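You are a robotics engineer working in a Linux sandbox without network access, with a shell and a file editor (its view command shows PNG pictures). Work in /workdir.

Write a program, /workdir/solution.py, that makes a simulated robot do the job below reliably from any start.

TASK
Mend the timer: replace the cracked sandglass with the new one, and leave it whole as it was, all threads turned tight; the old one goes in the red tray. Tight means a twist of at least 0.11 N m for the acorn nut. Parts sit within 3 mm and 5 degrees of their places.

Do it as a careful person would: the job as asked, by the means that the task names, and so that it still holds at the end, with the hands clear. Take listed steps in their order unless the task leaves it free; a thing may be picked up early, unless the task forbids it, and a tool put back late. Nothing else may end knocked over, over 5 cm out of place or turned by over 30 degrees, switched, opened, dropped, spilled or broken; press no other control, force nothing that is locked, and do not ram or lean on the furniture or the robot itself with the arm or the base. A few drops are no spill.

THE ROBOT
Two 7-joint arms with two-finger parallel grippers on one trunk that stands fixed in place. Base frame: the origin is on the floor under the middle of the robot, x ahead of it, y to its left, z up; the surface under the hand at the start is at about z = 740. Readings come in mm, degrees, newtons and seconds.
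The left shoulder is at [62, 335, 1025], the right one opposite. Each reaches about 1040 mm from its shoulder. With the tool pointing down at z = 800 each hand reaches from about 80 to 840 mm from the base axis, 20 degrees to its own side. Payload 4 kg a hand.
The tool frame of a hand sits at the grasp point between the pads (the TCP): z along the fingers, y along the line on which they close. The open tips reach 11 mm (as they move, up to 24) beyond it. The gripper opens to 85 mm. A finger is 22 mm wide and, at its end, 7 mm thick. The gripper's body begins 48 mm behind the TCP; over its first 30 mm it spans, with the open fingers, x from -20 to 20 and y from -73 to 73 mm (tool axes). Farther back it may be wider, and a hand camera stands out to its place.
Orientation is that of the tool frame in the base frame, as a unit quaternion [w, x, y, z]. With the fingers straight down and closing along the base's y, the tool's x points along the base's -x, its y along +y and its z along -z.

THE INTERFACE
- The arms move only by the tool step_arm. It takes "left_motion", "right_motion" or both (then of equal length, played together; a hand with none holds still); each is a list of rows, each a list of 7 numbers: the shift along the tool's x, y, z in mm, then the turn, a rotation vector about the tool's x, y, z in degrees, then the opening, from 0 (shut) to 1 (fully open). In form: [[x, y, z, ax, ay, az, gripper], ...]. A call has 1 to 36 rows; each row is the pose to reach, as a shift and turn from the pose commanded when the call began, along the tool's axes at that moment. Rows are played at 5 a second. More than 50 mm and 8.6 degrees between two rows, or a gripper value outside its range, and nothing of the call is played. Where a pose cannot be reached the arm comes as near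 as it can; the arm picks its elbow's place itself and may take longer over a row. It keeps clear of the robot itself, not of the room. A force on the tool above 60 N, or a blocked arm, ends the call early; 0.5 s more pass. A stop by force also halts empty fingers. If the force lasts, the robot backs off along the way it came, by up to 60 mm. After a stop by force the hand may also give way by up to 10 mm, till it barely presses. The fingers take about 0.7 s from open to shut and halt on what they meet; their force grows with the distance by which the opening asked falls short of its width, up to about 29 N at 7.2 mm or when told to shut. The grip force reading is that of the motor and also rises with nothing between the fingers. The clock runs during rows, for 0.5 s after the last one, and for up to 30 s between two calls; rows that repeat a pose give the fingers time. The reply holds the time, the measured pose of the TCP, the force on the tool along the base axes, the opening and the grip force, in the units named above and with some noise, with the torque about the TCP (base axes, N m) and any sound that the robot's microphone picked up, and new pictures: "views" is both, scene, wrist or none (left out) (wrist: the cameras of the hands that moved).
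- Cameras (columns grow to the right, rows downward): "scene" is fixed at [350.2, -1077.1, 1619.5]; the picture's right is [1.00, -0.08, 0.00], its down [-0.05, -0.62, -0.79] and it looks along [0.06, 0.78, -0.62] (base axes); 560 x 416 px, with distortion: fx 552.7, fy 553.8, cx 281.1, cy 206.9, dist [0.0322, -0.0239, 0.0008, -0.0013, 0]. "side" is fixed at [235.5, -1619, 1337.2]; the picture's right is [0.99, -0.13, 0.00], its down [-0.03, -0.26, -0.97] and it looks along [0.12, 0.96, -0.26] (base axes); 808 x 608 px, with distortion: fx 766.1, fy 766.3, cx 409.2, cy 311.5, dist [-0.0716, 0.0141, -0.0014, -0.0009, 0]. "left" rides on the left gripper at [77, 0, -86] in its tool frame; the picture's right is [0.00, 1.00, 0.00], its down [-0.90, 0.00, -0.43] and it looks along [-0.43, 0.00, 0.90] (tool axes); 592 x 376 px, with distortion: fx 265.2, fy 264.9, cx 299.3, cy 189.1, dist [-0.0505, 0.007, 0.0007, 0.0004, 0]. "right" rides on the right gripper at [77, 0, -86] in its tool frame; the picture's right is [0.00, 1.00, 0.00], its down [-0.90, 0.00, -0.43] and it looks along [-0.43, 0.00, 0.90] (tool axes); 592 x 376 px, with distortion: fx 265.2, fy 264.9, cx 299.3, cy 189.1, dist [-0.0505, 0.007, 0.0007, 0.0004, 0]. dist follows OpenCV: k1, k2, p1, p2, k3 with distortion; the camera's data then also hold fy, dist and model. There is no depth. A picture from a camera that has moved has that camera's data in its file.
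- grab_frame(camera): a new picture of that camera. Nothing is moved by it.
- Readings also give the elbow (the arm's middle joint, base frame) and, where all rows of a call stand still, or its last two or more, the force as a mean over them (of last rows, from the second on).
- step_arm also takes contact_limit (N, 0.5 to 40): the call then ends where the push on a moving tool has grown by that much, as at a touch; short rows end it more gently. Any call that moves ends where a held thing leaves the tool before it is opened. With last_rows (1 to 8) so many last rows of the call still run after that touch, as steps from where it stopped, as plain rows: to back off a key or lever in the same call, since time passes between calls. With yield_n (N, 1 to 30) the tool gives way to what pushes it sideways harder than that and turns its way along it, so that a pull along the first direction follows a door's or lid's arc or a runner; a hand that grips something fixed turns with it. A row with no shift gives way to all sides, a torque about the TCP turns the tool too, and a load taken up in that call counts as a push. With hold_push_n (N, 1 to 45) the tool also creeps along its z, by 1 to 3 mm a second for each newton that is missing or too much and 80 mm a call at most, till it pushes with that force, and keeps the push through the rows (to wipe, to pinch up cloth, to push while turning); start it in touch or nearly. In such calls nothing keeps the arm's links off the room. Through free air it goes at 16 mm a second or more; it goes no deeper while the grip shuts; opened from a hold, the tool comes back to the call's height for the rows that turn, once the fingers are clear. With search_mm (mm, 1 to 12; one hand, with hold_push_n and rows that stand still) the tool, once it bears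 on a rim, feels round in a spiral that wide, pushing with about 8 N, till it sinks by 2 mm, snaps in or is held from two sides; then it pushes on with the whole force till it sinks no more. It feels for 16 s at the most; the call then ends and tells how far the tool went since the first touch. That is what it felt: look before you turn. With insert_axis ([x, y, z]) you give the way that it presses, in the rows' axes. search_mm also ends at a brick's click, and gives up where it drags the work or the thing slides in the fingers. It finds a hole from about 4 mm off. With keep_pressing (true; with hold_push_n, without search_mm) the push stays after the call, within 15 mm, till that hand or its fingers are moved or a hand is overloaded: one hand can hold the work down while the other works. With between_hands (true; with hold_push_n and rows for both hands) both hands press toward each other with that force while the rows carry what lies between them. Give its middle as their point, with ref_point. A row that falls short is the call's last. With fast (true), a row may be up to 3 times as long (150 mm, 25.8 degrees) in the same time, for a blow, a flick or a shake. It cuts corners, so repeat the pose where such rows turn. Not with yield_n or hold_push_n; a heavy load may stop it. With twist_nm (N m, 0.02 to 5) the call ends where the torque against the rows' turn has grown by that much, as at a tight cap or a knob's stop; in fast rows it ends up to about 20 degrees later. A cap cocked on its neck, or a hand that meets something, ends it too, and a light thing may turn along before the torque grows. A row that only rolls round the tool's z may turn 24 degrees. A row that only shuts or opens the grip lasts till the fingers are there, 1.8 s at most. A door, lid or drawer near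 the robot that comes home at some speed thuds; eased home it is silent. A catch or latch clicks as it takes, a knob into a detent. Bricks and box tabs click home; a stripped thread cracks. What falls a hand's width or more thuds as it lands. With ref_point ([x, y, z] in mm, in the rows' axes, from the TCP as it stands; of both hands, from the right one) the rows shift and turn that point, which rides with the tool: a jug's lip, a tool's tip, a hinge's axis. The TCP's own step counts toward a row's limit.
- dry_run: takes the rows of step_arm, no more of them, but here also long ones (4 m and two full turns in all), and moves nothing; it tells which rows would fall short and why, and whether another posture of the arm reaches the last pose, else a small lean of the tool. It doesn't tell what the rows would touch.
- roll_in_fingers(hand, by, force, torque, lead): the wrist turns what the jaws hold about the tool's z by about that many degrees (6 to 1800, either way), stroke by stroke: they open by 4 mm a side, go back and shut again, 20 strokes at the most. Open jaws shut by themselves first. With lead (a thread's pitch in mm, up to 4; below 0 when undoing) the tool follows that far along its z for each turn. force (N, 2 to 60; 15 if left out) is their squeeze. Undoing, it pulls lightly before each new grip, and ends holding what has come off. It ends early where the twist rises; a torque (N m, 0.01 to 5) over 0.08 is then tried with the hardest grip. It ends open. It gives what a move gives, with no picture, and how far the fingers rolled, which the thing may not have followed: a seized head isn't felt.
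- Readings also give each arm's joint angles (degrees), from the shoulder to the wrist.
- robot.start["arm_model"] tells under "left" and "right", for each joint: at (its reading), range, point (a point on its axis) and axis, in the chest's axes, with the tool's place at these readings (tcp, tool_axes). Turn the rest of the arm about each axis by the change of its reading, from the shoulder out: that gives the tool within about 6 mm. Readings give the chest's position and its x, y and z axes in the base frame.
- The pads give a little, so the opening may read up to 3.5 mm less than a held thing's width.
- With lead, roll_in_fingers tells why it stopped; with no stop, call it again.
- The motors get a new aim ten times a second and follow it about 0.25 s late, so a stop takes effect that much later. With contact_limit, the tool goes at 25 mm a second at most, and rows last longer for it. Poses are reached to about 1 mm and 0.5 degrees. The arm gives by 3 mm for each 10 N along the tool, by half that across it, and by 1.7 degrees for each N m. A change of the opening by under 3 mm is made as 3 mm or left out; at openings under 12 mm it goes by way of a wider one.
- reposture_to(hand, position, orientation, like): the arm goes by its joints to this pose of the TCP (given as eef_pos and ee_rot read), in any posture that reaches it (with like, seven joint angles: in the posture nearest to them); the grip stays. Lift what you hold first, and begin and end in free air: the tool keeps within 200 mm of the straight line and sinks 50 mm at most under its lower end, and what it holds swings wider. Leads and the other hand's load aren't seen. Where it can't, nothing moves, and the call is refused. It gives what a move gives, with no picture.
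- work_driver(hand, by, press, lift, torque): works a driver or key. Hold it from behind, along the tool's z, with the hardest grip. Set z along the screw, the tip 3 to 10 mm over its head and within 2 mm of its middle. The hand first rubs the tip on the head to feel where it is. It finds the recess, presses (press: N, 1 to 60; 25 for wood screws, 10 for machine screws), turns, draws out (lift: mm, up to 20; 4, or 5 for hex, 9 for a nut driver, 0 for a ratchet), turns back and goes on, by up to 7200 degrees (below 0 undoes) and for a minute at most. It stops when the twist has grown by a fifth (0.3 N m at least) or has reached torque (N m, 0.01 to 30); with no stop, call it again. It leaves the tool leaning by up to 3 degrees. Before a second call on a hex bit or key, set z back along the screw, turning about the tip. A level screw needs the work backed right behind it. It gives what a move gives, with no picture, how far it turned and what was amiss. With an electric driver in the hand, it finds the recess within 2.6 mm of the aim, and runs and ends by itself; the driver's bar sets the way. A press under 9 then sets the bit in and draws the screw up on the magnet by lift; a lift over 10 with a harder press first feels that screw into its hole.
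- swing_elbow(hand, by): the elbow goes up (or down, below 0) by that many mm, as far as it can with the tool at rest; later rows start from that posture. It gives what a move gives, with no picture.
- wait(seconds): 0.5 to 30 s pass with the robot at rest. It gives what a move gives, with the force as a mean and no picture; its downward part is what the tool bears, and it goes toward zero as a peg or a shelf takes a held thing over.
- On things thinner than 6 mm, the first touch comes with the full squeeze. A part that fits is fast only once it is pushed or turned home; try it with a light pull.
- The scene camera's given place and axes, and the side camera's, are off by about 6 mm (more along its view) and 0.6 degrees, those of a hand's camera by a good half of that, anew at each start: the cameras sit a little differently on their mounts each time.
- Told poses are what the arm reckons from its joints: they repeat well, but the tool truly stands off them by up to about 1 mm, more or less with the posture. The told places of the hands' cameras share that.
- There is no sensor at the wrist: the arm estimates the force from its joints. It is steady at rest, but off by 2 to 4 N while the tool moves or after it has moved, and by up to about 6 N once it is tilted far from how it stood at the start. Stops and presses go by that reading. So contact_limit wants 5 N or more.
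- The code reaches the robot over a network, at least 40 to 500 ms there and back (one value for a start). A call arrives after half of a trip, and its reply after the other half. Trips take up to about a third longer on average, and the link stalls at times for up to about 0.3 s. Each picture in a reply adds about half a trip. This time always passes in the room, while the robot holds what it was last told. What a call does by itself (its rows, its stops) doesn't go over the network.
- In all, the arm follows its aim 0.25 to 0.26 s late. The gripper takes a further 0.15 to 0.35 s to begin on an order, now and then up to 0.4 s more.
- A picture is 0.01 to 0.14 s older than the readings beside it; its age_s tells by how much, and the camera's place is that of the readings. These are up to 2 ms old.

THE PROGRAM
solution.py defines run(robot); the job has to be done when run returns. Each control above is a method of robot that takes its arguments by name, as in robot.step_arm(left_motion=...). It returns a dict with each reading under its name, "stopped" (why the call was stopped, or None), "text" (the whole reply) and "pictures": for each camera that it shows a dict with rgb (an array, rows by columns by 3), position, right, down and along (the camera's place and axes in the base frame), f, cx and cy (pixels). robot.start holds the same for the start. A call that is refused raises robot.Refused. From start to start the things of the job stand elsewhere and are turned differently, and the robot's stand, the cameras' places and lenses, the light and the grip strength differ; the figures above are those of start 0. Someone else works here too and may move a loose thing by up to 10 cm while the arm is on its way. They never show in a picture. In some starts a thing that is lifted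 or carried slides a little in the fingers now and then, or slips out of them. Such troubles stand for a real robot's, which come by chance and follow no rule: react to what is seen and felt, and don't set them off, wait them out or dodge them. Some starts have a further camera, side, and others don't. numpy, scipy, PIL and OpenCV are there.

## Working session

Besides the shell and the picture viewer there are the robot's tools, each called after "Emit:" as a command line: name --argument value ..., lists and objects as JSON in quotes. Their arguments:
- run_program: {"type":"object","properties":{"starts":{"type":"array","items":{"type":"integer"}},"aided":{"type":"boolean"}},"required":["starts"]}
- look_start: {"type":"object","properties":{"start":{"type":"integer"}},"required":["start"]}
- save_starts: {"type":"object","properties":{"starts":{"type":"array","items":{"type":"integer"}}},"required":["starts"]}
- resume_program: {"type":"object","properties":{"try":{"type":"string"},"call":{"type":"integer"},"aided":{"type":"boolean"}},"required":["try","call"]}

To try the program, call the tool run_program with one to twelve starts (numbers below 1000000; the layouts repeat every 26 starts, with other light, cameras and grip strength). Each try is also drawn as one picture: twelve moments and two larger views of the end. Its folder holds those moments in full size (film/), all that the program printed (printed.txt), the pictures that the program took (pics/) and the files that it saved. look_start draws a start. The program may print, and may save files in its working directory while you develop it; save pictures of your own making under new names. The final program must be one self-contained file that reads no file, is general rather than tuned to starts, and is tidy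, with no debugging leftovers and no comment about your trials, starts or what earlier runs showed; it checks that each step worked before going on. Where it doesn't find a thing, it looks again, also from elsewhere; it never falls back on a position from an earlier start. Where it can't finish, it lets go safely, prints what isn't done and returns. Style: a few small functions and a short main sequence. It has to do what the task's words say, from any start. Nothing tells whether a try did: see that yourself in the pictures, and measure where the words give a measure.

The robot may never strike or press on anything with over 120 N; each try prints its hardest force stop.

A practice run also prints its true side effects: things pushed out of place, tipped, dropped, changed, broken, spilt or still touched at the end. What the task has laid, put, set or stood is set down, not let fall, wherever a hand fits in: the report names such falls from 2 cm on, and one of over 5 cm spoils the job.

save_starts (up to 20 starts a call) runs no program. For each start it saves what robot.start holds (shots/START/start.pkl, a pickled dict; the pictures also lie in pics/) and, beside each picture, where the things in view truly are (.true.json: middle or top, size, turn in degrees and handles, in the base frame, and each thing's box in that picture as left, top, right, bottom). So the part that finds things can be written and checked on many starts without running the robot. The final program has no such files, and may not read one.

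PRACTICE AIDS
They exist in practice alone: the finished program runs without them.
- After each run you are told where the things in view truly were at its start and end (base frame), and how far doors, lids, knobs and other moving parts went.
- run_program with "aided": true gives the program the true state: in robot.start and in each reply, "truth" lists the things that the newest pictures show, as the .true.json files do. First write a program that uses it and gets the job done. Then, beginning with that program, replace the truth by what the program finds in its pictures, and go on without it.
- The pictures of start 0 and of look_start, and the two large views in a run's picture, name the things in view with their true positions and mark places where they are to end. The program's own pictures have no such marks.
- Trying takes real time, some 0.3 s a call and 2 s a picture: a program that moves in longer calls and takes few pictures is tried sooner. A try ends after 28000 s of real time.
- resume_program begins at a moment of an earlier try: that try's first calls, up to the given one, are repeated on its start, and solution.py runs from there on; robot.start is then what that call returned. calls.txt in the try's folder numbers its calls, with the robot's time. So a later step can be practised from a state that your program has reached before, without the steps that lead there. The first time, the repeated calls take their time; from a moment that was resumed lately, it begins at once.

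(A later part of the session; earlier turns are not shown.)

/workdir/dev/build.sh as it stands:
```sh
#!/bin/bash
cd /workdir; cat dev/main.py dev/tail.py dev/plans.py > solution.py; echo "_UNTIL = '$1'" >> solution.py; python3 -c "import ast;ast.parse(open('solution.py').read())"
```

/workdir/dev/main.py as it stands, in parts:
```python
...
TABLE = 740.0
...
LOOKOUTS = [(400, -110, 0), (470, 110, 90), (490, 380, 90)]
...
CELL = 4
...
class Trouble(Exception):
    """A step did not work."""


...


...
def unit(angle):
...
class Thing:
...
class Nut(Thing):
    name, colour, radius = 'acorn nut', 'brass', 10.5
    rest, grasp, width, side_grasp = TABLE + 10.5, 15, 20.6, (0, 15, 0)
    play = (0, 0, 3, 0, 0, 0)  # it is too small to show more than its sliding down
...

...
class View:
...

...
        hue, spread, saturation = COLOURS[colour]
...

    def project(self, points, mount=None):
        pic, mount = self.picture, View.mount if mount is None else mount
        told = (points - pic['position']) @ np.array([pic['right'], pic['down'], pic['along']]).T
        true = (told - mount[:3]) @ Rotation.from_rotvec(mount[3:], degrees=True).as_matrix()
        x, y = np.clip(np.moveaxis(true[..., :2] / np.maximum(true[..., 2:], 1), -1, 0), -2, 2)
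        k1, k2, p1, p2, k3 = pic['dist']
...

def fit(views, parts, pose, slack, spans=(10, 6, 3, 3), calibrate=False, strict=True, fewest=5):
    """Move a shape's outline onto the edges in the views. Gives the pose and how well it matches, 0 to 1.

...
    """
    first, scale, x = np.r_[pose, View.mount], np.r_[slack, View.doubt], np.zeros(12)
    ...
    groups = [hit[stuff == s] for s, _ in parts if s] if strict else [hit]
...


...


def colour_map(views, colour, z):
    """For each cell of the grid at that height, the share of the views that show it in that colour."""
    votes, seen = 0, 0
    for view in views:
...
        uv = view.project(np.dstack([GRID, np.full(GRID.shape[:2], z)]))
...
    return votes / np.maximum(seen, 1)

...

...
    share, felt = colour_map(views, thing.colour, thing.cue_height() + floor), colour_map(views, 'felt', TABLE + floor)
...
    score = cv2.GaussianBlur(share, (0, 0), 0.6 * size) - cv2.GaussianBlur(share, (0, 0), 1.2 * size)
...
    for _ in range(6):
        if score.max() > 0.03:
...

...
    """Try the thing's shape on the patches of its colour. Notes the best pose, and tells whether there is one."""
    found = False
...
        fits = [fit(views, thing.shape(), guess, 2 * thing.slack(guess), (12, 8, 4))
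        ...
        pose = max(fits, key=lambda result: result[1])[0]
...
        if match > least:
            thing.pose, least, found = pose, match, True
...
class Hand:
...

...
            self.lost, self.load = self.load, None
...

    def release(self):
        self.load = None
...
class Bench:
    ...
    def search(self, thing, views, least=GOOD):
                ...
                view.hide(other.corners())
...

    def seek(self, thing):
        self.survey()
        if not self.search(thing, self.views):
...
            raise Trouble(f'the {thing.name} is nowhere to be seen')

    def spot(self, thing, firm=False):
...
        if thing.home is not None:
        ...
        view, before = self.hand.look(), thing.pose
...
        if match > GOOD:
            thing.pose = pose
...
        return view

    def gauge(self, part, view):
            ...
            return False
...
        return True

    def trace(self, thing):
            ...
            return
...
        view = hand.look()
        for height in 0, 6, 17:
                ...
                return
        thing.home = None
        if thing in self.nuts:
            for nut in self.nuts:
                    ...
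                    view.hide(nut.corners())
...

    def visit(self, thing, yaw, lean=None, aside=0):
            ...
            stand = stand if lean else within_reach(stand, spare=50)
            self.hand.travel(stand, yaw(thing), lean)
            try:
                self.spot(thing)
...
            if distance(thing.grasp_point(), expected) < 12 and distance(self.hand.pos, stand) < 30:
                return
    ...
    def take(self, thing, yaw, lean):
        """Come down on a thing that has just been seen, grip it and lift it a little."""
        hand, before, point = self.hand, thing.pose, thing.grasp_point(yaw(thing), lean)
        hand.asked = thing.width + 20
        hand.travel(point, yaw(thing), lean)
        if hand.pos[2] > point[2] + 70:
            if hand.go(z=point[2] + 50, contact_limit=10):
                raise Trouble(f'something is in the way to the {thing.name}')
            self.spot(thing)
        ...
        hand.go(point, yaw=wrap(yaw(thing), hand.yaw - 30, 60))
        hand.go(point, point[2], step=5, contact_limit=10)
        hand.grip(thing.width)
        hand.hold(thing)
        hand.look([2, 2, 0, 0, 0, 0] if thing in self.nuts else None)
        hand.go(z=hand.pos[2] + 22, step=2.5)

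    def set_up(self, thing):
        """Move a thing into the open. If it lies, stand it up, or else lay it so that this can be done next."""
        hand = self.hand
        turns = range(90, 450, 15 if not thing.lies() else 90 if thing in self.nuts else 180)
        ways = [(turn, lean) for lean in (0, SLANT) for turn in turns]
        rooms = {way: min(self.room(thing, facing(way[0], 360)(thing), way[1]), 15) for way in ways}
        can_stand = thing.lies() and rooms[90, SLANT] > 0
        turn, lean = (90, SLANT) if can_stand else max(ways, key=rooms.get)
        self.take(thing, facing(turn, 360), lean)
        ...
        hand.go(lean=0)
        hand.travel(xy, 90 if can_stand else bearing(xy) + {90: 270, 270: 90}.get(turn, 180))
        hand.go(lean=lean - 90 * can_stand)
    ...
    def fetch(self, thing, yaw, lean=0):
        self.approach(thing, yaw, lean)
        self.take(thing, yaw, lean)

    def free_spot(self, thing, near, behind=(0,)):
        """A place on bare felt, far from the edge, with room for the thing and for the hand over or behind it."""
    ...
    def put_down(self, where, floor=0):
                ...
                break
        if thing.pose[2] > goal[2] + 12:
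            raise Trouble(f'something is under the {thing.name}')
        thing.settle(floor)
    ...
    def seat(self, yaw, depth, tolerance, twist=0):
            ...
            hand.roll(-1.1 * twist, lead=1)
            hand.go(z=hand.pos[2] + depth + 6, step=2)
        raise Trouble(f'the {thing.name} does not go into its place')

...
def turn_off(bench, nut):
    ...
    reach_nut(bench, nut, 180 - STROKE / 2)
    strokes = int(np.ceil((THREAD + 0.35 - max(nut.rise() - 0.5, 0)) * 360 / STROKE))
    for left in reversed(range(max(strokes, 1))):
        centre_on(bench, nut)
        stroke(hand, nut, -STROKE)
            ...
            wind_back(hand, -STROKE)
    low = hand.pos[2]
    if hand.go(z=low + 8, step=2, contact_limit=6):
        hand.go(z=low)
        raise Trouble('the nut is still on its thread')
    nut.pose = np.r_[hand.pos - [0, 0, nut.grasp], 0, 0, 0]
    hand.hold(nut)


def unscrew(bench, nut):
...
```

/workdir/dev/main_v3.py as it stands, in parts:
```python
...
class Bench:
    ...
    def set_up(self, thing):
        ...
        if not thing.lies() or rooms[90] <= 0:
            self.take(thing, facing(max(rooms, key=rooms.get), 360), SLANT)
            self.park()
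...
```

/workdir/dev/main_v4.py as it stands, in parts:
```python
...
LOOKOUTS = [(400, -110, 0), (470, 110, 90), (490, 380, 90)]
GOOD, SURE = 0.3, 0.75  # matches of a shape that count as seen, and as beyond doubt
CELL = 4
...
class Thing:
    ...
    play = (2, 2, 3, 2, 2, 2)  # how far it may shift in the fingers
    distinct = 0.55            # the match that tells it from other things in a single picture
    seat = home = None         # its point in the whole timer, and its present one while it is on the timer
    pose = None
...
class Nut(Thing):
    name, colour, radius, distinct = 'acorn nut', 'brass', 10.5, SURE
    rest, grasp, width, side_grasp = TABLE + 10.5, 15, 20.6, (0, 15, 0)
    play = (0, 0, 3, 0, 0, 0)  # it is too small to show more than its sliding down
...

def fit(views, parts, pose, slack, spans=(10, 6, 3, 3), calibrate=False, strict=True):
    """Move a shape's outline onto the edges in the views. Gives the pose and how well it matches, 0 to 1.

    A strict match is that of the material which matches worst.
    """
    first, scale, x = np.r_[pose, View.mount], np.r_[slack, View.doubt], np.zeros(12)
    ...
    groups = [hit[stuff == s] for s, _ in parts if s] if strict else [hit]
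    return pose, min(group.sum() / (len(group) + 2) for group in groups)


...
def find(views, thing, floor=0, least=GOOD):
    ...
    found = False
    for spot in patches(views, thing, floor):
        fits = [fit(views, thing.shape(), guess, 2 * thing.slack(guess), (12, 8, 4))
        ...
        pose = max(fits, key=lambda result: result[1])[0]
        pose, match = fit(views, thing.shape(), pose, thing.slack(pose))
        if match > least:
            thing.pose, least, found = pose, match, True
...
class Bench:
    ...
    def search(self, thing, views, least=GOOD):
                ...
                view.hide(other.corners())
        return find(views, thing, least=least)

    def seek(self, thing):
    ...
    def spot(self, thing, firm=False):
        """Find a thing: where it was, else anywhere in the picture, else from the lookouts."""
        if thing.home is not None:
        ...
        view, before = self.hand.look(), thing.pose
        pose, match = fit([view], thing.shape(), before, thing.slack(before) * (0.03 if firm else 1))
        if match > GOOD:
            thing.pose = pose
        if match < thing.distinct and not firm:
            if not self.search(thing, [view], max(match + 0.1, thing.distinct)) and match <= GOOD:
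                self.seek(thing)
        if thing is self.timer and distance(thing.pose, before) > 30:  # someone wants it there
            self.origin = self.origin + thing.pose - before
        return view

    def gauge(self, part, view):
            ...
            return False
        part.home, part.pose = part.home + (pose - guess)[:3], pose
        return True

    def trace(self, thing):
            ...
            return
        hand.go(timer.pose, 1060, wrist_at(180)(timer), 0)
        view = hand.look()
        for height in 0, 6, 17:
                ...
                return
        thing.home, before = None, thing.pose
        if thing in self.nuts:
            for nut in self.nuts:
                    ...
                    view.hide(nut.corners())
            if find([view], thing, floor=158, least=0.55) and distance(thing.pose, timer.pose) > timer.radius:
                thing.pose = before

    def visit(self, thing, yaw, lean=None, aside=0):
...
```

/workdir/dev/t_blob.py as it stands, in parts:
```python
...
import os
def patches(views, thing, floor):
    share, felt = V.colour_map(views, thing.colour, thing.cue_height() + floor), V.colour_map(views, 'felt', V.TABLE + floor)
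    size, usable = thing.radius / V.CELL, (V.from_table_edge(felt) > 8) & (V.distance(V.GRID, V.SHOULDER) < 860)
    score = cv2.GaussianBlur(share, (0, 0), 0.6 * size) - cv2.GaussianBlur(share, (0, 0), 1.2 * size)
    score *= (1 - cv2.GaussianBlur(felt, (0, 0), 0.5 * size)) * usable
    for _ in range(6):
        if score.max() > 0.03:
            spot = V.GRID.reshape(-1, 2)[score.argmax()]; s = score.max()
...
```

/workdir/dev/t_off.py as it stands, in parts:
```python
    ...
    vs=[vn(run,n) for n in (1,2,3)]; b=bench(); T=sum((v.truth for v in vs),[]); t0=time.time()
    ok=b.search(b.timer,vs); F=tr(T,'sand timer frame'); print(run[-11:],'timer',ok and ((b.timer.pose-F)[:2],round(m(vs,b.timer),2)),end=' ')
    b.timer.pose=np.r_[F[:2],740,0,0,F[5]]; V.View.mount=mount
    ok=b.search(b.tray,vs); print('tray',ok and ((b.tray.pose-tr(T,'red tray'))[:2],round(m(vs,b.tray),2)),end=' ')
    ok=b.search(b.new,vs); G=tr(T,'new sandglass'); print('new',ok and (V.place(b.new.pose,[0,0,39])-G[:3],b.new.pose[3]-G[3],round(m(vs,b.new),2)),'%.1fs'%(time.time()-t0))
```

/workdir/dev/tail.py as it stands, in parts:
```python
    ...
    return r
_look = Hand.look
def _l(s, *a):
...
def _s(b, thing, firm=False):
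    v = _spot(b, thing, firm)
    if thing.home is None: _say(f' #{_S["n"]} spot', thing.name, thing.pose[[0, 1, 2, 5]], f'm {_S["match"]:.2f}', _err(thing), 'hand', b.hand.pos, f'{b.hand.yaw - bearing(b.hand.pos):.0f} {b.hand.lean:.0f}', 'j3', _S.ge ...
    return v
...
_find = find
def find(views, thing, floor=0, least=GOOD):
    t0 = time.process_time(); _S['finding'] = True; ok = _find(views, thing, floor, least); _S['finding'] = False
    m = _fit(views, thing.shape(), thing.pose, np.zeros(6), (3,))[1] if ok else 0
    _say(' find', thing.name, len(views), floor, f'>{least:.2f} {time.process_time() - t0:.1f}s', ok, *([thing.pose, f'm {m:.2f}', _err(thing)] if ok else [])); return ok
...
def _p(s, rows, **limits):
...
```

```bash
cd /workdir; python3 - <<'EOF'
p='dev/main.py'; s=open(p).read()
def rep(a,b,n=1):
    global s
    assert s.count(a)==n,(s.count(a),a); s=s.replace(a,b)

rep("GOOD, SURE = 0.3, 0.75  # matches of a shape that count as seen, and as beyond doubt",
    "GOOD, DISTINCT, SURE = 0.3, 0.55, 0.75  # matches: seen, told from other things in one picture, beyond doubt")
rep("    distinct = 0.55            # the match that tells it from other things in a single picture\n","")
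rep("    name, colour, radius, distinct = 'acorn nut', 'brass', 10.5, SURE\n","    name, colour, radius = 'acorn nut', 'brass', 10.5\n")

rep('''    def project(self, points, mount=None):''','''    def shows(self, colour):
        hue, spread, saturation = COLOURS[colour]
        hsv = cv2.cvtColor(self.rgb, cv2.COLOR_RGB2HSV)
        return np.float32((abs(wrap(hsv[..., 0] - hue)) < spread) & (hsv[..., 1] > saturation))

    def project(self, points, mount=None):''')
rep('''calibrate=False, strict=True):''','''calibrate=False, strict=True, fewest=5):''')
rep('''    A strict match is that of the material which matches worst.
''','''    A strict match is that of the worst material, of those with at least the fewest points in view.
''')
rep('''    return pose, min(group.sum() / (len(group) + 2) for group in groups)
''','''    return pose, min(group.sum() / (len(group) + 2) for group in groups if len(group) >= fewest)


def locate(views, thing, pose, slack, fewest=5):
    """Fit a thing. A nut's few edges tell little, so it also has to show its colour inside them and not outside."""
    pose, match = fit(views, thing.shape(), pose, slack, fewest=fewest)
    if isinstance(thing, Nut) and match:
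        outlines = [(view, *outline(view, thing.shape(), pose, View.mount)) for view in views]
        inside, outside = np.vstack([sample(view.shows(thing.colour), uv[:, None] + normal[:, None] * [[-2.5], [2.5]])
                                     for view, _, uv, normal, _ in outlines if len(uv)]).T
        match *= np.mean(inside * (1 - outside))
    return pose, match
''')
rep('''    hue, spread, saturation = COLOURS[colour]
    votes, seen = 0, 0
    for view in views:
        hsv = cv2.cvtColor(view.rgb, cv2.COLOR_RGB2HSV)
        match = (abs(wrap(hsv[..., 0] - hue)) < spread) & (hsv[..., 1] > saturation)
        free = (view.hidden == 0).astype(np.float32)
        uv = view.project(np.dstack([GRID, np.full(GRID.shape[:2], z)]))
        votes, seen = votes + sample(free * match, uv), seen + sample(free, uv)
''','''    votes, seen = 0, 0
    for view in views:
        free = np.float32(view.hidden == 0)
        uv = view.project(np.dstack([GRID, np.full(GRID.shape[:2], z)]))
        votes, seen = votes + sample(free * view.shows(colour), uv), seen + sample(free, uv)
''')
rep('''def patches(views, thing, floor):
    """Places on the table, within reach, that show the thing's colour and no felt under it; the best first."""
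    share, felt = colour_map(views, thing.colour, thing.cue_height() + floor), colour_map(views, 'felt', TABLE + floor)
    size, usable = thing.radius / CELL, (from_table_edge(felt) > 8) & (distance(GRID, SHOULDER) < 860)
    score = cv2.GaussianBlur(share, (0, 0), 0.6 * size) - cv2.GaussianBlur(share, (0, 0), 1.2 * size)
    score *= (1 - cv2.GaussianBlur(felt, (0, 0), 0.5 * size)) * usable
''','''def patches(views, thing, floor, area):
    """Places in an area, or else on the table, that show the thing's colour and no felt under it; the best first."""
    share, felt = colour_map(views, thing.colour, thing.cue_height() + floor), colour_map(views, 'felt', TABLE + floor)
    if area is None:
        area = (from_table_edge(felt) > 8) & (distance(GRID, SHOULDER) < 860)
    size = thing.radius / CELL
    score = cv2.GaussianBlur(share, (0, 0), 0.6 * size) - cv2.GaussianBlur(share, (0, 0), 1.2 * size)
    score *= (1 - cv2.GaussianBlur(felt, (0, 0), 0.5 * size)) * area
''')
rep("def find(views, thing, floor=0, least=GOOD):","def find(views, thing, least=GOOD, floor=0, area=None):")
rep("    for spot in patches(views, thing, floor):","    for spot in patches(views, thing, floor, area):")
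rep("        pose, match = fit(views, thing.shape(), pose, thing.slack(pose))\n","        pose, match = locate(views, thing, pose, thing.slack(pose), fewest=0)\n")
rep("        return find(views, thing, least=least)\n","        return find(views, thing, least)\n")

rep('''    def release(self):''','''    def draw_out(self, by):
        """Lift the load off the timer. One that is caught is left there."""
        low = self.pos[2]
        if self.go(z=low + by, step=2, contact_limit=6):
            self.go(z=low)
            self.lost, self.load = self.load, None
            raise Trouble(f'the {self.lost.name} does not come off')

    def release(self):''')

rep('''        if not self.search(thing, self.views):
            raise Trouble(f'the {thing.name} is nowhere to be seen')
''','''        if not self.search(thing, self.views):
            self.hand.lost = thing if thing in self.nuts else None
            raise Trouble(f'the {thing.name} is nowhere to be seen')
''')
rep('''        """Find a thing: where it was, else anywhere in the picture, else from the lookouts."""''',
    '''        """Find a thing in a new picture, where it was or else anywhere."""''')
rep('''        pose, match = fit([view], thing.shape(), before, thing.slack(before) * (0.03 if firm else 1))
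        if match > GOOD:
            thing.pose = pose
        if match < thing.distinct and not firm:
            if not self.search(thing, [view], max(match + 0.1, thing.distinct)) and match <= GOOD:
                self.seek(thing)
        if thing is self.timer and distance(thing.pose, before) > 30:  # someone wants it there
            self.origin = self.origin + thing.pose - before
        return view
''','''        pose, match = locate([view], thing, before, thing.slack(before) * (0.03 if firm else 1))
        if match > GOOD:
            thing.pose = pose
        if match < DISTINCT and not firm:
            if not self.search(thing, [view], max(match + 0.1, DISTINCT)) and match <= GOOD:
                raise Missing(f'the {thing.name} is not where it was')
        return view
''')
rep('''    """A step did not work."""
''','''    """A step did not work."""


class Missing(Trouble):
    """A thing is not in the picture."""
''')
rep('''        part.home, part.pose = part.home + (pose - guess)[:3], pose
        return True
''','''        if abs(pose[2] - guess[2]) > 1.3:
            part.home = part.home + (pose - guess)[:3]
        part.pose = self.timer.pose_at(part.home)
        return True
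''')
rep('''        hand.go(timer.pose, 1060, wrist_at(180)(timer), 0)
''','''        hand.go(timer.pose, 1040, wrist_at(180 + 50 * (self.surveys % 3 - 1))(timer), 0)
''')
rep('''        thing.home, before = None, thing.pose
''','''        thing.home = None
''')
rep('''            if find([view], thing, floor=158, least=0.55) and distance(thing.pose, timer.pose) > timer.radius:
                thing.pose = before
''','''            find([view], thing, floor=158, area=distance(GRID, timer.pose) < timer.radius)
''')
rep('''            self.hand.travel(stand, yaw(thing), lean)
            self.spot(thing)
''','''            self.hand.travel(stand, yaw(thing), lean)
            try:
                self.spot(thing)
            except Missing:
                self.seek(thing if thing.home is None else self.timer)
''')
open(p,'w').write(s)
EOF
grep -n "origin" dev/main.py; grep -A3 " take " runs/01[45]_*/log.txt | grep stop | cut -c1-130 | head -20; ls shots | wc -l
```

```text
88:    rest = TABLE               # height of its origin when it is on the table
551:        self.origin = np.zeros(6)  # the pose in which the timer is to be left
787:    bench.origin = timer.pose
814:    if distance(bench.timer.pose, bench.origin) > 15 or abs(wrap(bench.timer.pose[5] - bench.origin[5])) > 14:
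815:        carry_timer(bench, bench.origin)
runs/014_start24/log.txt-74    stop [660.6, 125.5, 926.7] [0.6, 0.2, -8.5] stopped in row 15 (left hand): the force on the tool ch
runs/014_start24/log.txt-632    stop [611.9, 559.9, 782.4] [1.1, -1.9, -1.4] stopped in row 14 (left hand): the force on the tool 
runs/014_start33/log.txt-493    stop [543.9, 512.4, 781.5] [-0.6, -1.4, 0.6] stopped in row 13 (left hand): the force on the tool 
runs/014_start33/log.txt-820    stop [485.6, 367.6, 787.5] [-0.7, -2.2, -0.7] stopped in row 10 (left hand): the held thing left t
runs/014_start52/log.txt-464    stop [415.3, 387.3, 782.1] [-0.2, -0.5, -0.6] stopped in row 13 (left hand): the force on the tool
runs/014_start58/log.txt-553    stop [445.4, 464.6, 782.1] [0.3, 0.7, 0.7] stopped in row 14 (left hand): the force on the tool ch
runs/014_start61/log.txt-482    stop [571.4, 403.5, 782.8] [0.6, -0.5, 1.7] stopped in row 13 (left hand): the force on the tool c
runs/014_start63/log.txt-478    stop [469.0, 624.9, 781.6] [1.0, 0.1, 0.3] stopped in row 13 (left hand): the force on the tool ch
runs/014_start65/log.txt-535    stop [496.2, 544.4, 781.9] [-0.1, 0.3, 0.4] stopped in row 13 (left hand): the force on the tool c
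runs/014_start65/log.txt-838    stop [395.9, 39.5, 867.6] [-0.3, 1.2, 1.2] stopped in row 5 (left hand): the held thing left the t
runs/014_start68/log.txt-112    stop [604.0, 2.7, 926.2] [-0.3, -2.8, -6.3] stopped in row 15 (left hand): the force on the tool c
runs/014_start68/log.txt-558    stop [621.4, 399.5, 782.7] [-1.3, 0.5, 0.5] stopped in row 14 (left hand): the force on the tool c
runs/014_start68/log.txt-1195    stop [634.9, -15.3, 927.3] [0.0, -3.9, -5.7] stopped in row 15 (left hand): the force on the tool
runs/014_start73/log.txt-86    stop [621.9, 34.1, 925.6] [0.3, 2.1, -8.1] stopped in row 15 (left hand): the force on the tool cha
runs/014_start73/log.txt-567    stop [619.4, 504.4, 782.3] [2.4, 0.7, 0.2] stopped in row 13 (left hand): the force on the tool ch
runs/015_start0/log.txt-641    stop [388.0, 53.4, 925.9] [3.5, 1.0, -5.8] stopped in row 14 (left hand): the force on the tool cha
runs/015_start1/log.txt-183    stop [504.1, -8.2, 911.6] [-0.4, -2.6, 0.4] stopped in row 3 (left hand): the force on the tool cha
runs/015_start1/log.txt-201    stop [502.7, -8.6, 909.3] [-0.5, -2.0, 1.9] stopped in row 3 (left hand): the force on the tool cha
runs/015_start1/log.txt-219    stop [504.1, -7.9, 912.0] [-0.4, -0.4, -0.6] stopped in row 3 (left hand): the force on the tool ch
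runs/015_start1/log.txt-237    stop [503.3, -6.8, 911.8] [-2.0, -1.3, 0.3] stopped in row 3 (left hand): the force on the tool cha
26
```

```bash
cd /workdir; python3 - <<'EOF'
p='dev/main.py'; s=open(p).read()
def rep(a,b,n=1):
    global s
    assert s.count(a)==n,(s.count(a),a); s=s.replace(a,b)

rep('''        return find(views, thing, least)
''','''        before, found = thing.pose, find(views, thing, least)
        if thing is self.timer and before is not None and distance(thing.pose, before) > 30:
            self.origin = self.origin + thing.pose - before  # someone wants it there
        return found
''')
rep('''        """Come down on a thing that has just been seen, grip it and lift it a little."""
''','''        """Come down on a thing that has just been seen, grip it and lift it a little. Tells how it was gripped."""
''')
rep('''        if hand.pos[2] > point[2] + 70:
            if hand.go(z=point[2] + 50, contact_limit=10):
''','''        if hand.pos[2] > point[2] + 70:
            if hand.go(z=point[2] + (75 if thing.lies() and not lean else 50), contact_limit=10):
''')
rep('''        hand.go(point, point[2], step=5, contact_limit=10)
        hand.grip(thing.width)
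''','''        hand.go(point, point[2], step=5, contact_limit=10)
        too_high = hand.pos[2] - point[2]
        hand.grip(thing.width)
''')
rep('''        hand.go(z=hand.pos[2] + 22, step=2.5)

''','''        hand.go(z=hand.pos[2] + 22, step=2.5)
        return too_high

''')
rep("grip it and lift it a little. Tells how it was gripped.","grip it and lift it. Tells how much too high the grip is.")
rep('''        turns = range(90, 450, 15 if not thing.lies() else 90 if thing in self.nuts else 180)
        ways = [(turn, lean) for lean in (0, SLANT) for turn in turns]
        rooms = {way: min(self.room(thing, facing(way[0], 360)(thing), way[1]), 15) for way in ways}
''','''        turns = range(90, 450, 180 if thing.lies() and thing not in self.nuts else 15)
        rooms = {(turn, lean): min(self.room(thing, facing(turn, 360)(thing), lean), 4 if turn % 90 else 15)
                 for lean in (0, SLANT / 2, SLANT) for turn in turns}
''')
rep("max(ways, key=rooms.get)","max(rooms, key=rooms.get)")
rep("bearing(xy) + {90: 270, 270: 90}.get(turn, 180))","bearing(xy) + np.clip(wrap(turn + 180, 0), 60, 300))")
rep('''        self.approach(thing, yaw, lean)
        self.take(thing, yaw, lean)
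''','''        self.approach(thing, yaw, lean)
        if self.take(thing, yaw, lean) > 3.5:
            raise Trouble(f'the {thing.name} stood higher than it seemed')
''')
rep("        if thing.pose[2] > goal[2] + 12:\n","        if thing.pose[2] > goal[2] + 12 and thing not in self.nuts:\n")
rep("            hand.go(z=hand.pos[2] + depth + 6, step=2)\n","            hand.draw_out(depth + 6)\n")
rep('''    strokes = int(np.ceil((THREAD + 0.35 - max(nut.rise() - 0.5, 0)) * 360 / STROKE))
    for left in reversed(range(max(strokes, 1))):
''','''    strokes = int(np.ceil((THREAD + 0.1 - nut.rise()) * 360 / STROKE))
    if nut.rise() > THREAD - 1.5:  # a nut that has dropped back onto its stud jams unless it is first turned in
        wind_back(hand, STROKE / 2)
        stroke(hand, nut, STROKE / 2)
        hand.jaws(33)
        strokes = 1
    for left in reversed(range(strokes)):
''')
rep('''    low = hand.pos[2]
    if hand.go(z=low + 8, step=2, contact_limit=6):
        hand.go(z=low)
        raise Trouble('the nut is still on its thread')
    nut.pose = np.r_[hand.pos - [0, 0, nut.grasp], 0, 0, 0]
    hand.hold(nut)
''','''    nut.pose = np.r_[hand.pos - [0, 0, nut.grasp], 0, 0, 0]
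    hand.hold(nut)
    hand.draw_out(8)
''')
open(p,'w').write(s)
t=open('dev/tail.py').read()
t=t.replace("def find(views, thing, floor=0, least=GOOD):","def find(views, thing, least=GOOD, floor=0, area=None):").replace("_find(views, thing, floor, least)","_find(views, thing, least, floor, area)")
t=t.replace("m = _fit(views, thing.shape(), thing.pose, np.zeros(6), (3,))[1] if ok else 0","_S['finding'] = True; m = _locate(views, thing, thing.pose, np.zeros(6))[1] if ok else 0; _S['finding'] = False")
t=t.replace("_look = Hand.look","_locate = locate\ndef locate(*a, **k):\n    r = _locate(*a, **k)\n    if not _S.get('finding'): _S['match'] = r[1]\n    return r\n_look = Hand.look")
t=t.replace("    v = _spot(b, thing, firm)\n","    try: v = _spot(b, thing, firm)\n    except Missing: _say(f' #{_S[\"n\"]} MISSING', thing.name, f'm {_S[\"match\"]:.2f}', _err(thing) if thing.home is None else ''); raise\n")
open('dev/tail.py','w').write(t)
EOF
awk 'length>120' dev/main.py
cat > dev/t_ring.py <<'EOF'
import sys; sys.path.insert(0,'/workdir/dev')
from t_off import *
seen=set()
for run in sorted(glob.glob('/workdir/runs/01[1245]_*')):
    st=run.split('start')[1]
    if st in seen or len(glob.glob(run+'/*.pkl'))<8: continue
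    seen.add(st); setup(run); out=[]
    for n in (4,6,7):
        v=vn(run,n)
        for t in v.truth:
            if t['name']=='acorn nut' and 'centre' in t:
                nut=V.Nut(0); p=np.r_[t['centre'][:2],908.5,0,0,0]
                e=V.fit([v],nut.shape(),p,nut.slack(p))[1]
                if e: out.append((e,V.locate([v],nut,p,nut.slack(p))[1]/e))
    print(st, np.median(out,axis=0), end=' | ')
EOF
OMP_NUM_THREADS=1 python3 dev/t_ring.py
```

```text
26 [0.67 0.58] | 30 [0.72 0.78] | 31 [0.76 0.83] | 32 [0.77 0.76] | 33 [0.48 0.18] | 35 [0.68 0.76] | 39 [0.69 0.36] | 41 [0.69 0.51] | 42 [0.72 0.53] | 44 [0.55 0.74] | 47 [0.45 0.4 ] | 50 [0.6  0.67] | 24 [0.69 0.71] | 52 [0.81 0.86] | 55 [0.72 0.59] | 56 [0.62 0.71] | 57 [0.62 0.75] | 58 [0.67 0.76] | 61 [0.73 0.74] | 63 [0.8  0.79] | 65 [0.51 0.8 ] | 68 [0.74 0.77] | 73 [0.73 0.81] | 76 [0.71 0.71] | 0 [0.75 0.73] | 1 [0.74 0.69] | 10 [0.68 0.71] | 2 [0.74 0.75] | 3 [0.74 0.68] | 7 [0.65 0.77] | 8 [0.77 0.51] | 
```

```bash
cd /workdir; cat > dev/t_hue.py <<'EOF'
import sys; sys.path.insert(0,'/workdir/dev')
from t_off import *
np.set_printoptions(precision=2)
seen=set()
for run in sorted(glob.glob('/workdir/runs/01[1245]_*')):
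    st=run.split('start')[1]
    if st in seen or len(glob.glob(run+'/*.pkl'))<8: continue
    seen.add(st); setup(run); I=[];O=[]
    for n in (4,6,7):
        v=vn(run,n); hsv=cv2.cvtColor(v.rgb,cv2.COLOR_RGB2HSV)
        for t in v.truth:
            if t['name']=='acorn nut' and 'centre' in t:
                nut=V.Nut(0); p=np.r_[t['centre'][:2],908.5,0,0,0]
                p,e=V.fit([v],nut.shape(),p,nut.slack(p))
                if e:
                    _,uv,nn,_=V.outline(v,nut.shape(),p,V.View.mount); a=V.sample(hsv,uv[:,None]+nn[:,None]*[[-2.5],[3.5]]); I.append(a[:,0]); O.append(a[:,1])
    I=np.vstack(I);O=np.vstack(O);O=O[O[:,0]<50]
    print(st,'in hue',np.quantile(I[:,0],[.1,.25,.5,.9]).round(),'sat',np.quantile(I[:,1],[.1,.5]),'out hue',np.quantile(O[:,0],[.1,.5,.75,.9]).round(),'sat',np.quantile(O[:,1],[.5,.9]))
EOF
OMP_NUM_THREADS=1 python3 dev/t_hue.py
```

```text
26 in hue [25. 28. 33. 40.] sat [0.4  0.63] out hue [21. 23. 25. 32.] sat [0.51 0.67]
30 in hue [26. 29. 33. 39.] sat [0.5  0.66] out hue [22. 23. 24. 30.] sat [0.51 0.61]
31 in hue [27. 31. 34. 40.] sat [0.44 0.63] out hue [22. 23. 24. 26.] sat [0.54 0.63]
32 in hue [26. 29. 32. 37.] sat [0.5  0.66] out hue [21. 22. 23. 27.] sat [0.53 0.62]
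33 in hue [26. 31. 36. 96.] sat [0.22 0.58] out hue [23. 26. 32. 36.] sat [0.53 0.67]
35 in hue [28. 30. 34. 43.] sat [0.44 0.65] out hue [23. 24. 25. 28.] sat [0.51 0.58]
39 in hue [23. 27. 34. 38.] sat [0.2 0.6] out hue [20. 22. 26. 34.] sat [0.21 0.6 ]
41 in hue [23. 28. 32. 38.] sat [0.51 0.67] out hue [21. 23. 26. 34.] sat [0.56 0.68]
42 in hue [25. 27. 31. 36.] sat [0.31 0.74] out hue [20. 22. 26. 31.] sat [0.47 0.53]
44 in hue [24. 28. 32. 36.] sat [0.52 0.64] out hue [21. 23. 24. 30.] sat [0.55 0.68]
47 in hue [26. 30. 32. 36.] sat [0.21 0.55] out hue [20. 22. 29. 32.] sat [0.47 0.56]
50 in hue [26. 28. 32. 38.] sat [0.49 0.65] out hue [21. 23. 24. 32.] sat [0.53 0.65]
24 in hue [27. 30. 33. 39.] sat [0.53 0.65] out hue [20. 23. 25. 28.] sat [0.54 0.64]
52 in hue [29. 32. 35. 51.] sat [0.33 0.63] out hue [23. 24. 25. 27.] sat [0.52 0.58]
55 in hue [26. 28. 32. 37.] sat [0.51 0.66] out hue [21. 22. 24. 33.] sat [0.55 0.66]
56 in hue [26. 29. 32. 42.] sat [0.43 0.65] out hue [22. 23. 24. 31.] sat [0.53 0.61]
57 in hue [27. 30. 33. 42.] sat [0.42 0.65] out hue [22. 24. 26. 32.] sat [0.55 0.64]
58 in hue [27. 30. 33. 40.] sat [0.5  0.65] out hue [23. 24. 24. 26.] sat [0.53 0.61]
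61 in hue [27. 31. 34. 42.] sat [0.41 0.64] out hue [21. 24. 26. 33.] sat [0.51 0.61]
63 in hue [24. 29. 32. 38.] sat [0.52 0.7 ] out hue [20. 22. 23. 25.] sat [0.54 0.64]
65 in hue [27. 29. 32. 38.] sat [0.44 0.64] out hue [22. 24. 30. 33.] sat [0.47 0.64]
68 in hue [27. 29. 32. 38.] sat [0.5  0.66] out hue [21. 23. 24. 27.] sat [0.53 0.63]
73 in hue [26. 29. 32. 37.] sat [0.5  0.66] out hue [22. 23. 24. 30.] sat [0.54 0.61]
76 in hue [26. 29. 32. 38.] sat [0.5  0.67] out hue [21. 22. 24. 32.] sat [0.55 0.67]
0 in hue [26. 28. 32. 36.] sat [0.43 0.64] out hue [19. 22. 23. 26.] sat [0.54 0.61]
1 in hue [29. 32. 35. 44.] sat [0.38 0.59] out hue [21. 24. 26. 29.] sat [0.5  0.59]
10 in hue [27. 29. 33. 44.] sat [0.35 0.64] out hue [23. 24. 25. 31.] sat [0.52 0.61]
2 in hue [27. 30. 34. 39.] sat [0.53 0.66] out hue [23. 24. 25. 28.] sat [0.5  0.59]
3 in hue [26. 29. 33. 38.] sat [0.5  0.65] out hue [21. 23. 24. 33.] sat [0.54 0.63]
7 in hue [27. 31. 34. 40.] sat [0.49 0.64] out hue [23. 24. 25. 28.] sat [0.51 0.58]
8 in hue [25. 29. 33. 39.] sat [0.46 0.65] out hue [22. 23. 26. 33.] sat [0.56 0.68]
```

```bash
cd /workdir; ls shots/3 shots/3/pics | head -20; cat > dev/t_room.py <<'EOF'
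import sys; sys.path.insert(0,'/workdir/dev')
from t_off import *
run='/workdir/runs/015_start10'; setup(run); b=bench(); v=vn(run,19); b.timer.pose=frame(v)
for k in (0,1):
    b.nuts[k].pose=b.timer.pose_at(b.nuts[k].home); 
print([n.pose for n in b.nuts[:2]])
for c in ([623,34],[538,53]): n=V.Nut(0); n.pose=np.r_[c,908.5,0,0,0]; v.hide(n.corners())
n=V.Nut(0); print(V.find([v],n,floor=158,area=V.distance(V.GRID,b.timer.pose)<64), n.pose, V.locate([v],n,n.pose,n.slack(n.pose))[1])
rng=np.random.default_rng(0); res=[]
for st in range(26):
    T=sum((json.load(open(f)) if isinstance(json.load(open(f)),list) else json.load(open(f)).get('things',[]) for f in glob.glob(f'/workdir/shots/{st}/**/*.true.json',recursive=True)),[])
    b=bench(); F=tr(T,'sand timer frame'); Y=tr(T,'red tray'); G=tr(T,'new sandglass')
    if F is None or Y is None or G is None: print('skip',st); continue
    b.timer.pose=np.r_[V.within_reach(F),740,0,0,F[5]]; b.tray.pose=np.r_[Y[:2],740,0,0,Y[5]]; b.new.pose=np.r_[G[:2] if G[3]<10 else [515,450],774,0,0,0]
    for k in range(8):
        nut=b.nuts[0]; nut.home=None; d=rng.uniform(77,125); a=rng.uniform(0,360); nut.pose=np.r_[b.timer.pose[:2]+d*V.unit(a),750.5,90*(k%2),0,rng.uniform(0,360)]
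        R={(t,l):b.room(nut,V.facing(t,360)(nut),l) for l in (0,15,30,45) for t in range(90,450,15)}
        res.append((st,round(d),round(V.wrap(a-V.bearing(b.timer.pose))),round(max(r for (t,l),r in R.items() if l<40)),round(max(R.values()))))
a=np.array(res); print((a[:,3]>0).mean(),(a[:,3]>-5).mean(),(a[:,4]>0).mean()); print(a[a[:,3]<=0].T)
EOF
time OMP_NUM_THREADS=1 python3 dev/t_room.py
```

```text
shots/3:
pics
start.pkl

shots/3/pics:
000_left.json
000_left.png
000_left.true.json
000_right.json
000_right.png
000_right.true.json
000_scene.json
000_scene.png
000_scene.true.json
000_side.json
000_side.png
000_side.true.json
[array([622.82,  33.62, 908.5 ,   0.  ,   0.  , -73.  ]), array([538.43,  53.1 , 908.5 ,   0.  ,   0.  , -73.  ])]
True [566.75 -12.36 908.5    0.     0.     0.  ] 0.5237740679114505
skip 18
skip 23
0.8333333333333334 0.9010416666666666 0.859375
[[   1    2    3    4    4    4    6    6    6    7    8    8   10   10   10   10   10   11   13   13   14   15   16   16   16   16   21   21   22   25   25   25]
 [ 100   87   98   84  115   80   97   77   80   96  104   86   86  100  108   97   92  111   86  100   84   82  118   99  121   82   98  119   78   90   83   85]
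 [ -12    6   14   15   -2  -32    4  168  174    0   21  159   17  -36    0  -13  -42  119  -29  -16  155 -168  -33  -32  -33   33  -29    7 -141  -14   64  -33]
 [  -5  -10   -8  -19  -11  -12  -12   -3   -1   -6   -3    0  -19   -2  -17  -14   -1   -2  -19  -17    0    0   -4   -8   -1  -16  -19  -15    0  -17   -4  -11]
 [  -5  -10   -8  -13  -11   -9  -12   -3    1   -6    5    0  -18   -2  -17   -7   -1   -2  -10  -13    2    3   -4   -8   -1  -16  -17  -15    1  -12   -4   -6]]
real	0m39.379s
user	0m39.300s
sys	0m0.041s
```

```bash
cd /workdir; python3 - <<'EOF'
t=open('dev/tail.py').read()
a="                part = [[*map(float, r)"
t=t.replace(a,"                if 'at' in inj: s.travel(np.array(inj['at'][:2]), bearing(np.array(inj['at'])) + 180); s.go(z=inj['at'][2]); rows, k = [[0] * 6], 0\n"+a)
open('dev/tail.py','w').write(t)
EOF
cat > dev/plans.py <<'EOF'

_LATE = ('remove_plate', 'discard_old_glass', 'insert_new_glass', 'replace_plate')
_PLANS = {
    0: dict(inject=[dict(step='unscrew', what='nut', when='z>940 and d<60')], skip=(1, 2) + _LATE),
    1: dict(inject=[dict(step='unscrew', what='nut', when='62<d<100')], skip=(1, 2) + _LATE),
    2: dict(inject=[dict(step='screw_on', what='nut', when='d<36 and z>940')], skip=(1, 2) + _LATE),
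    3: dict(inject=[dict(step='screw_on', what='nut', when='z>900', at=[505, 330, 785])], skip=(1, 2) + _LATE),
    8: dict(inject=[dict(step='screw_on', what='nut', when='z>900', at=[505, -90, 790])], skip=(1, 2) + _LATE),
    10: dict(inject=[dict(step='unscrew', what='nut', when='d<45')], skip=(0, ) + _LATE),
    7: dict(inject=[dict(step='insert_new_glass', what='glass', when='z>885')], skip=()),
}
EOF
bash dev/build.sh; cp dev/main.py dev/main_v5.py
```

```text
(no output)
```

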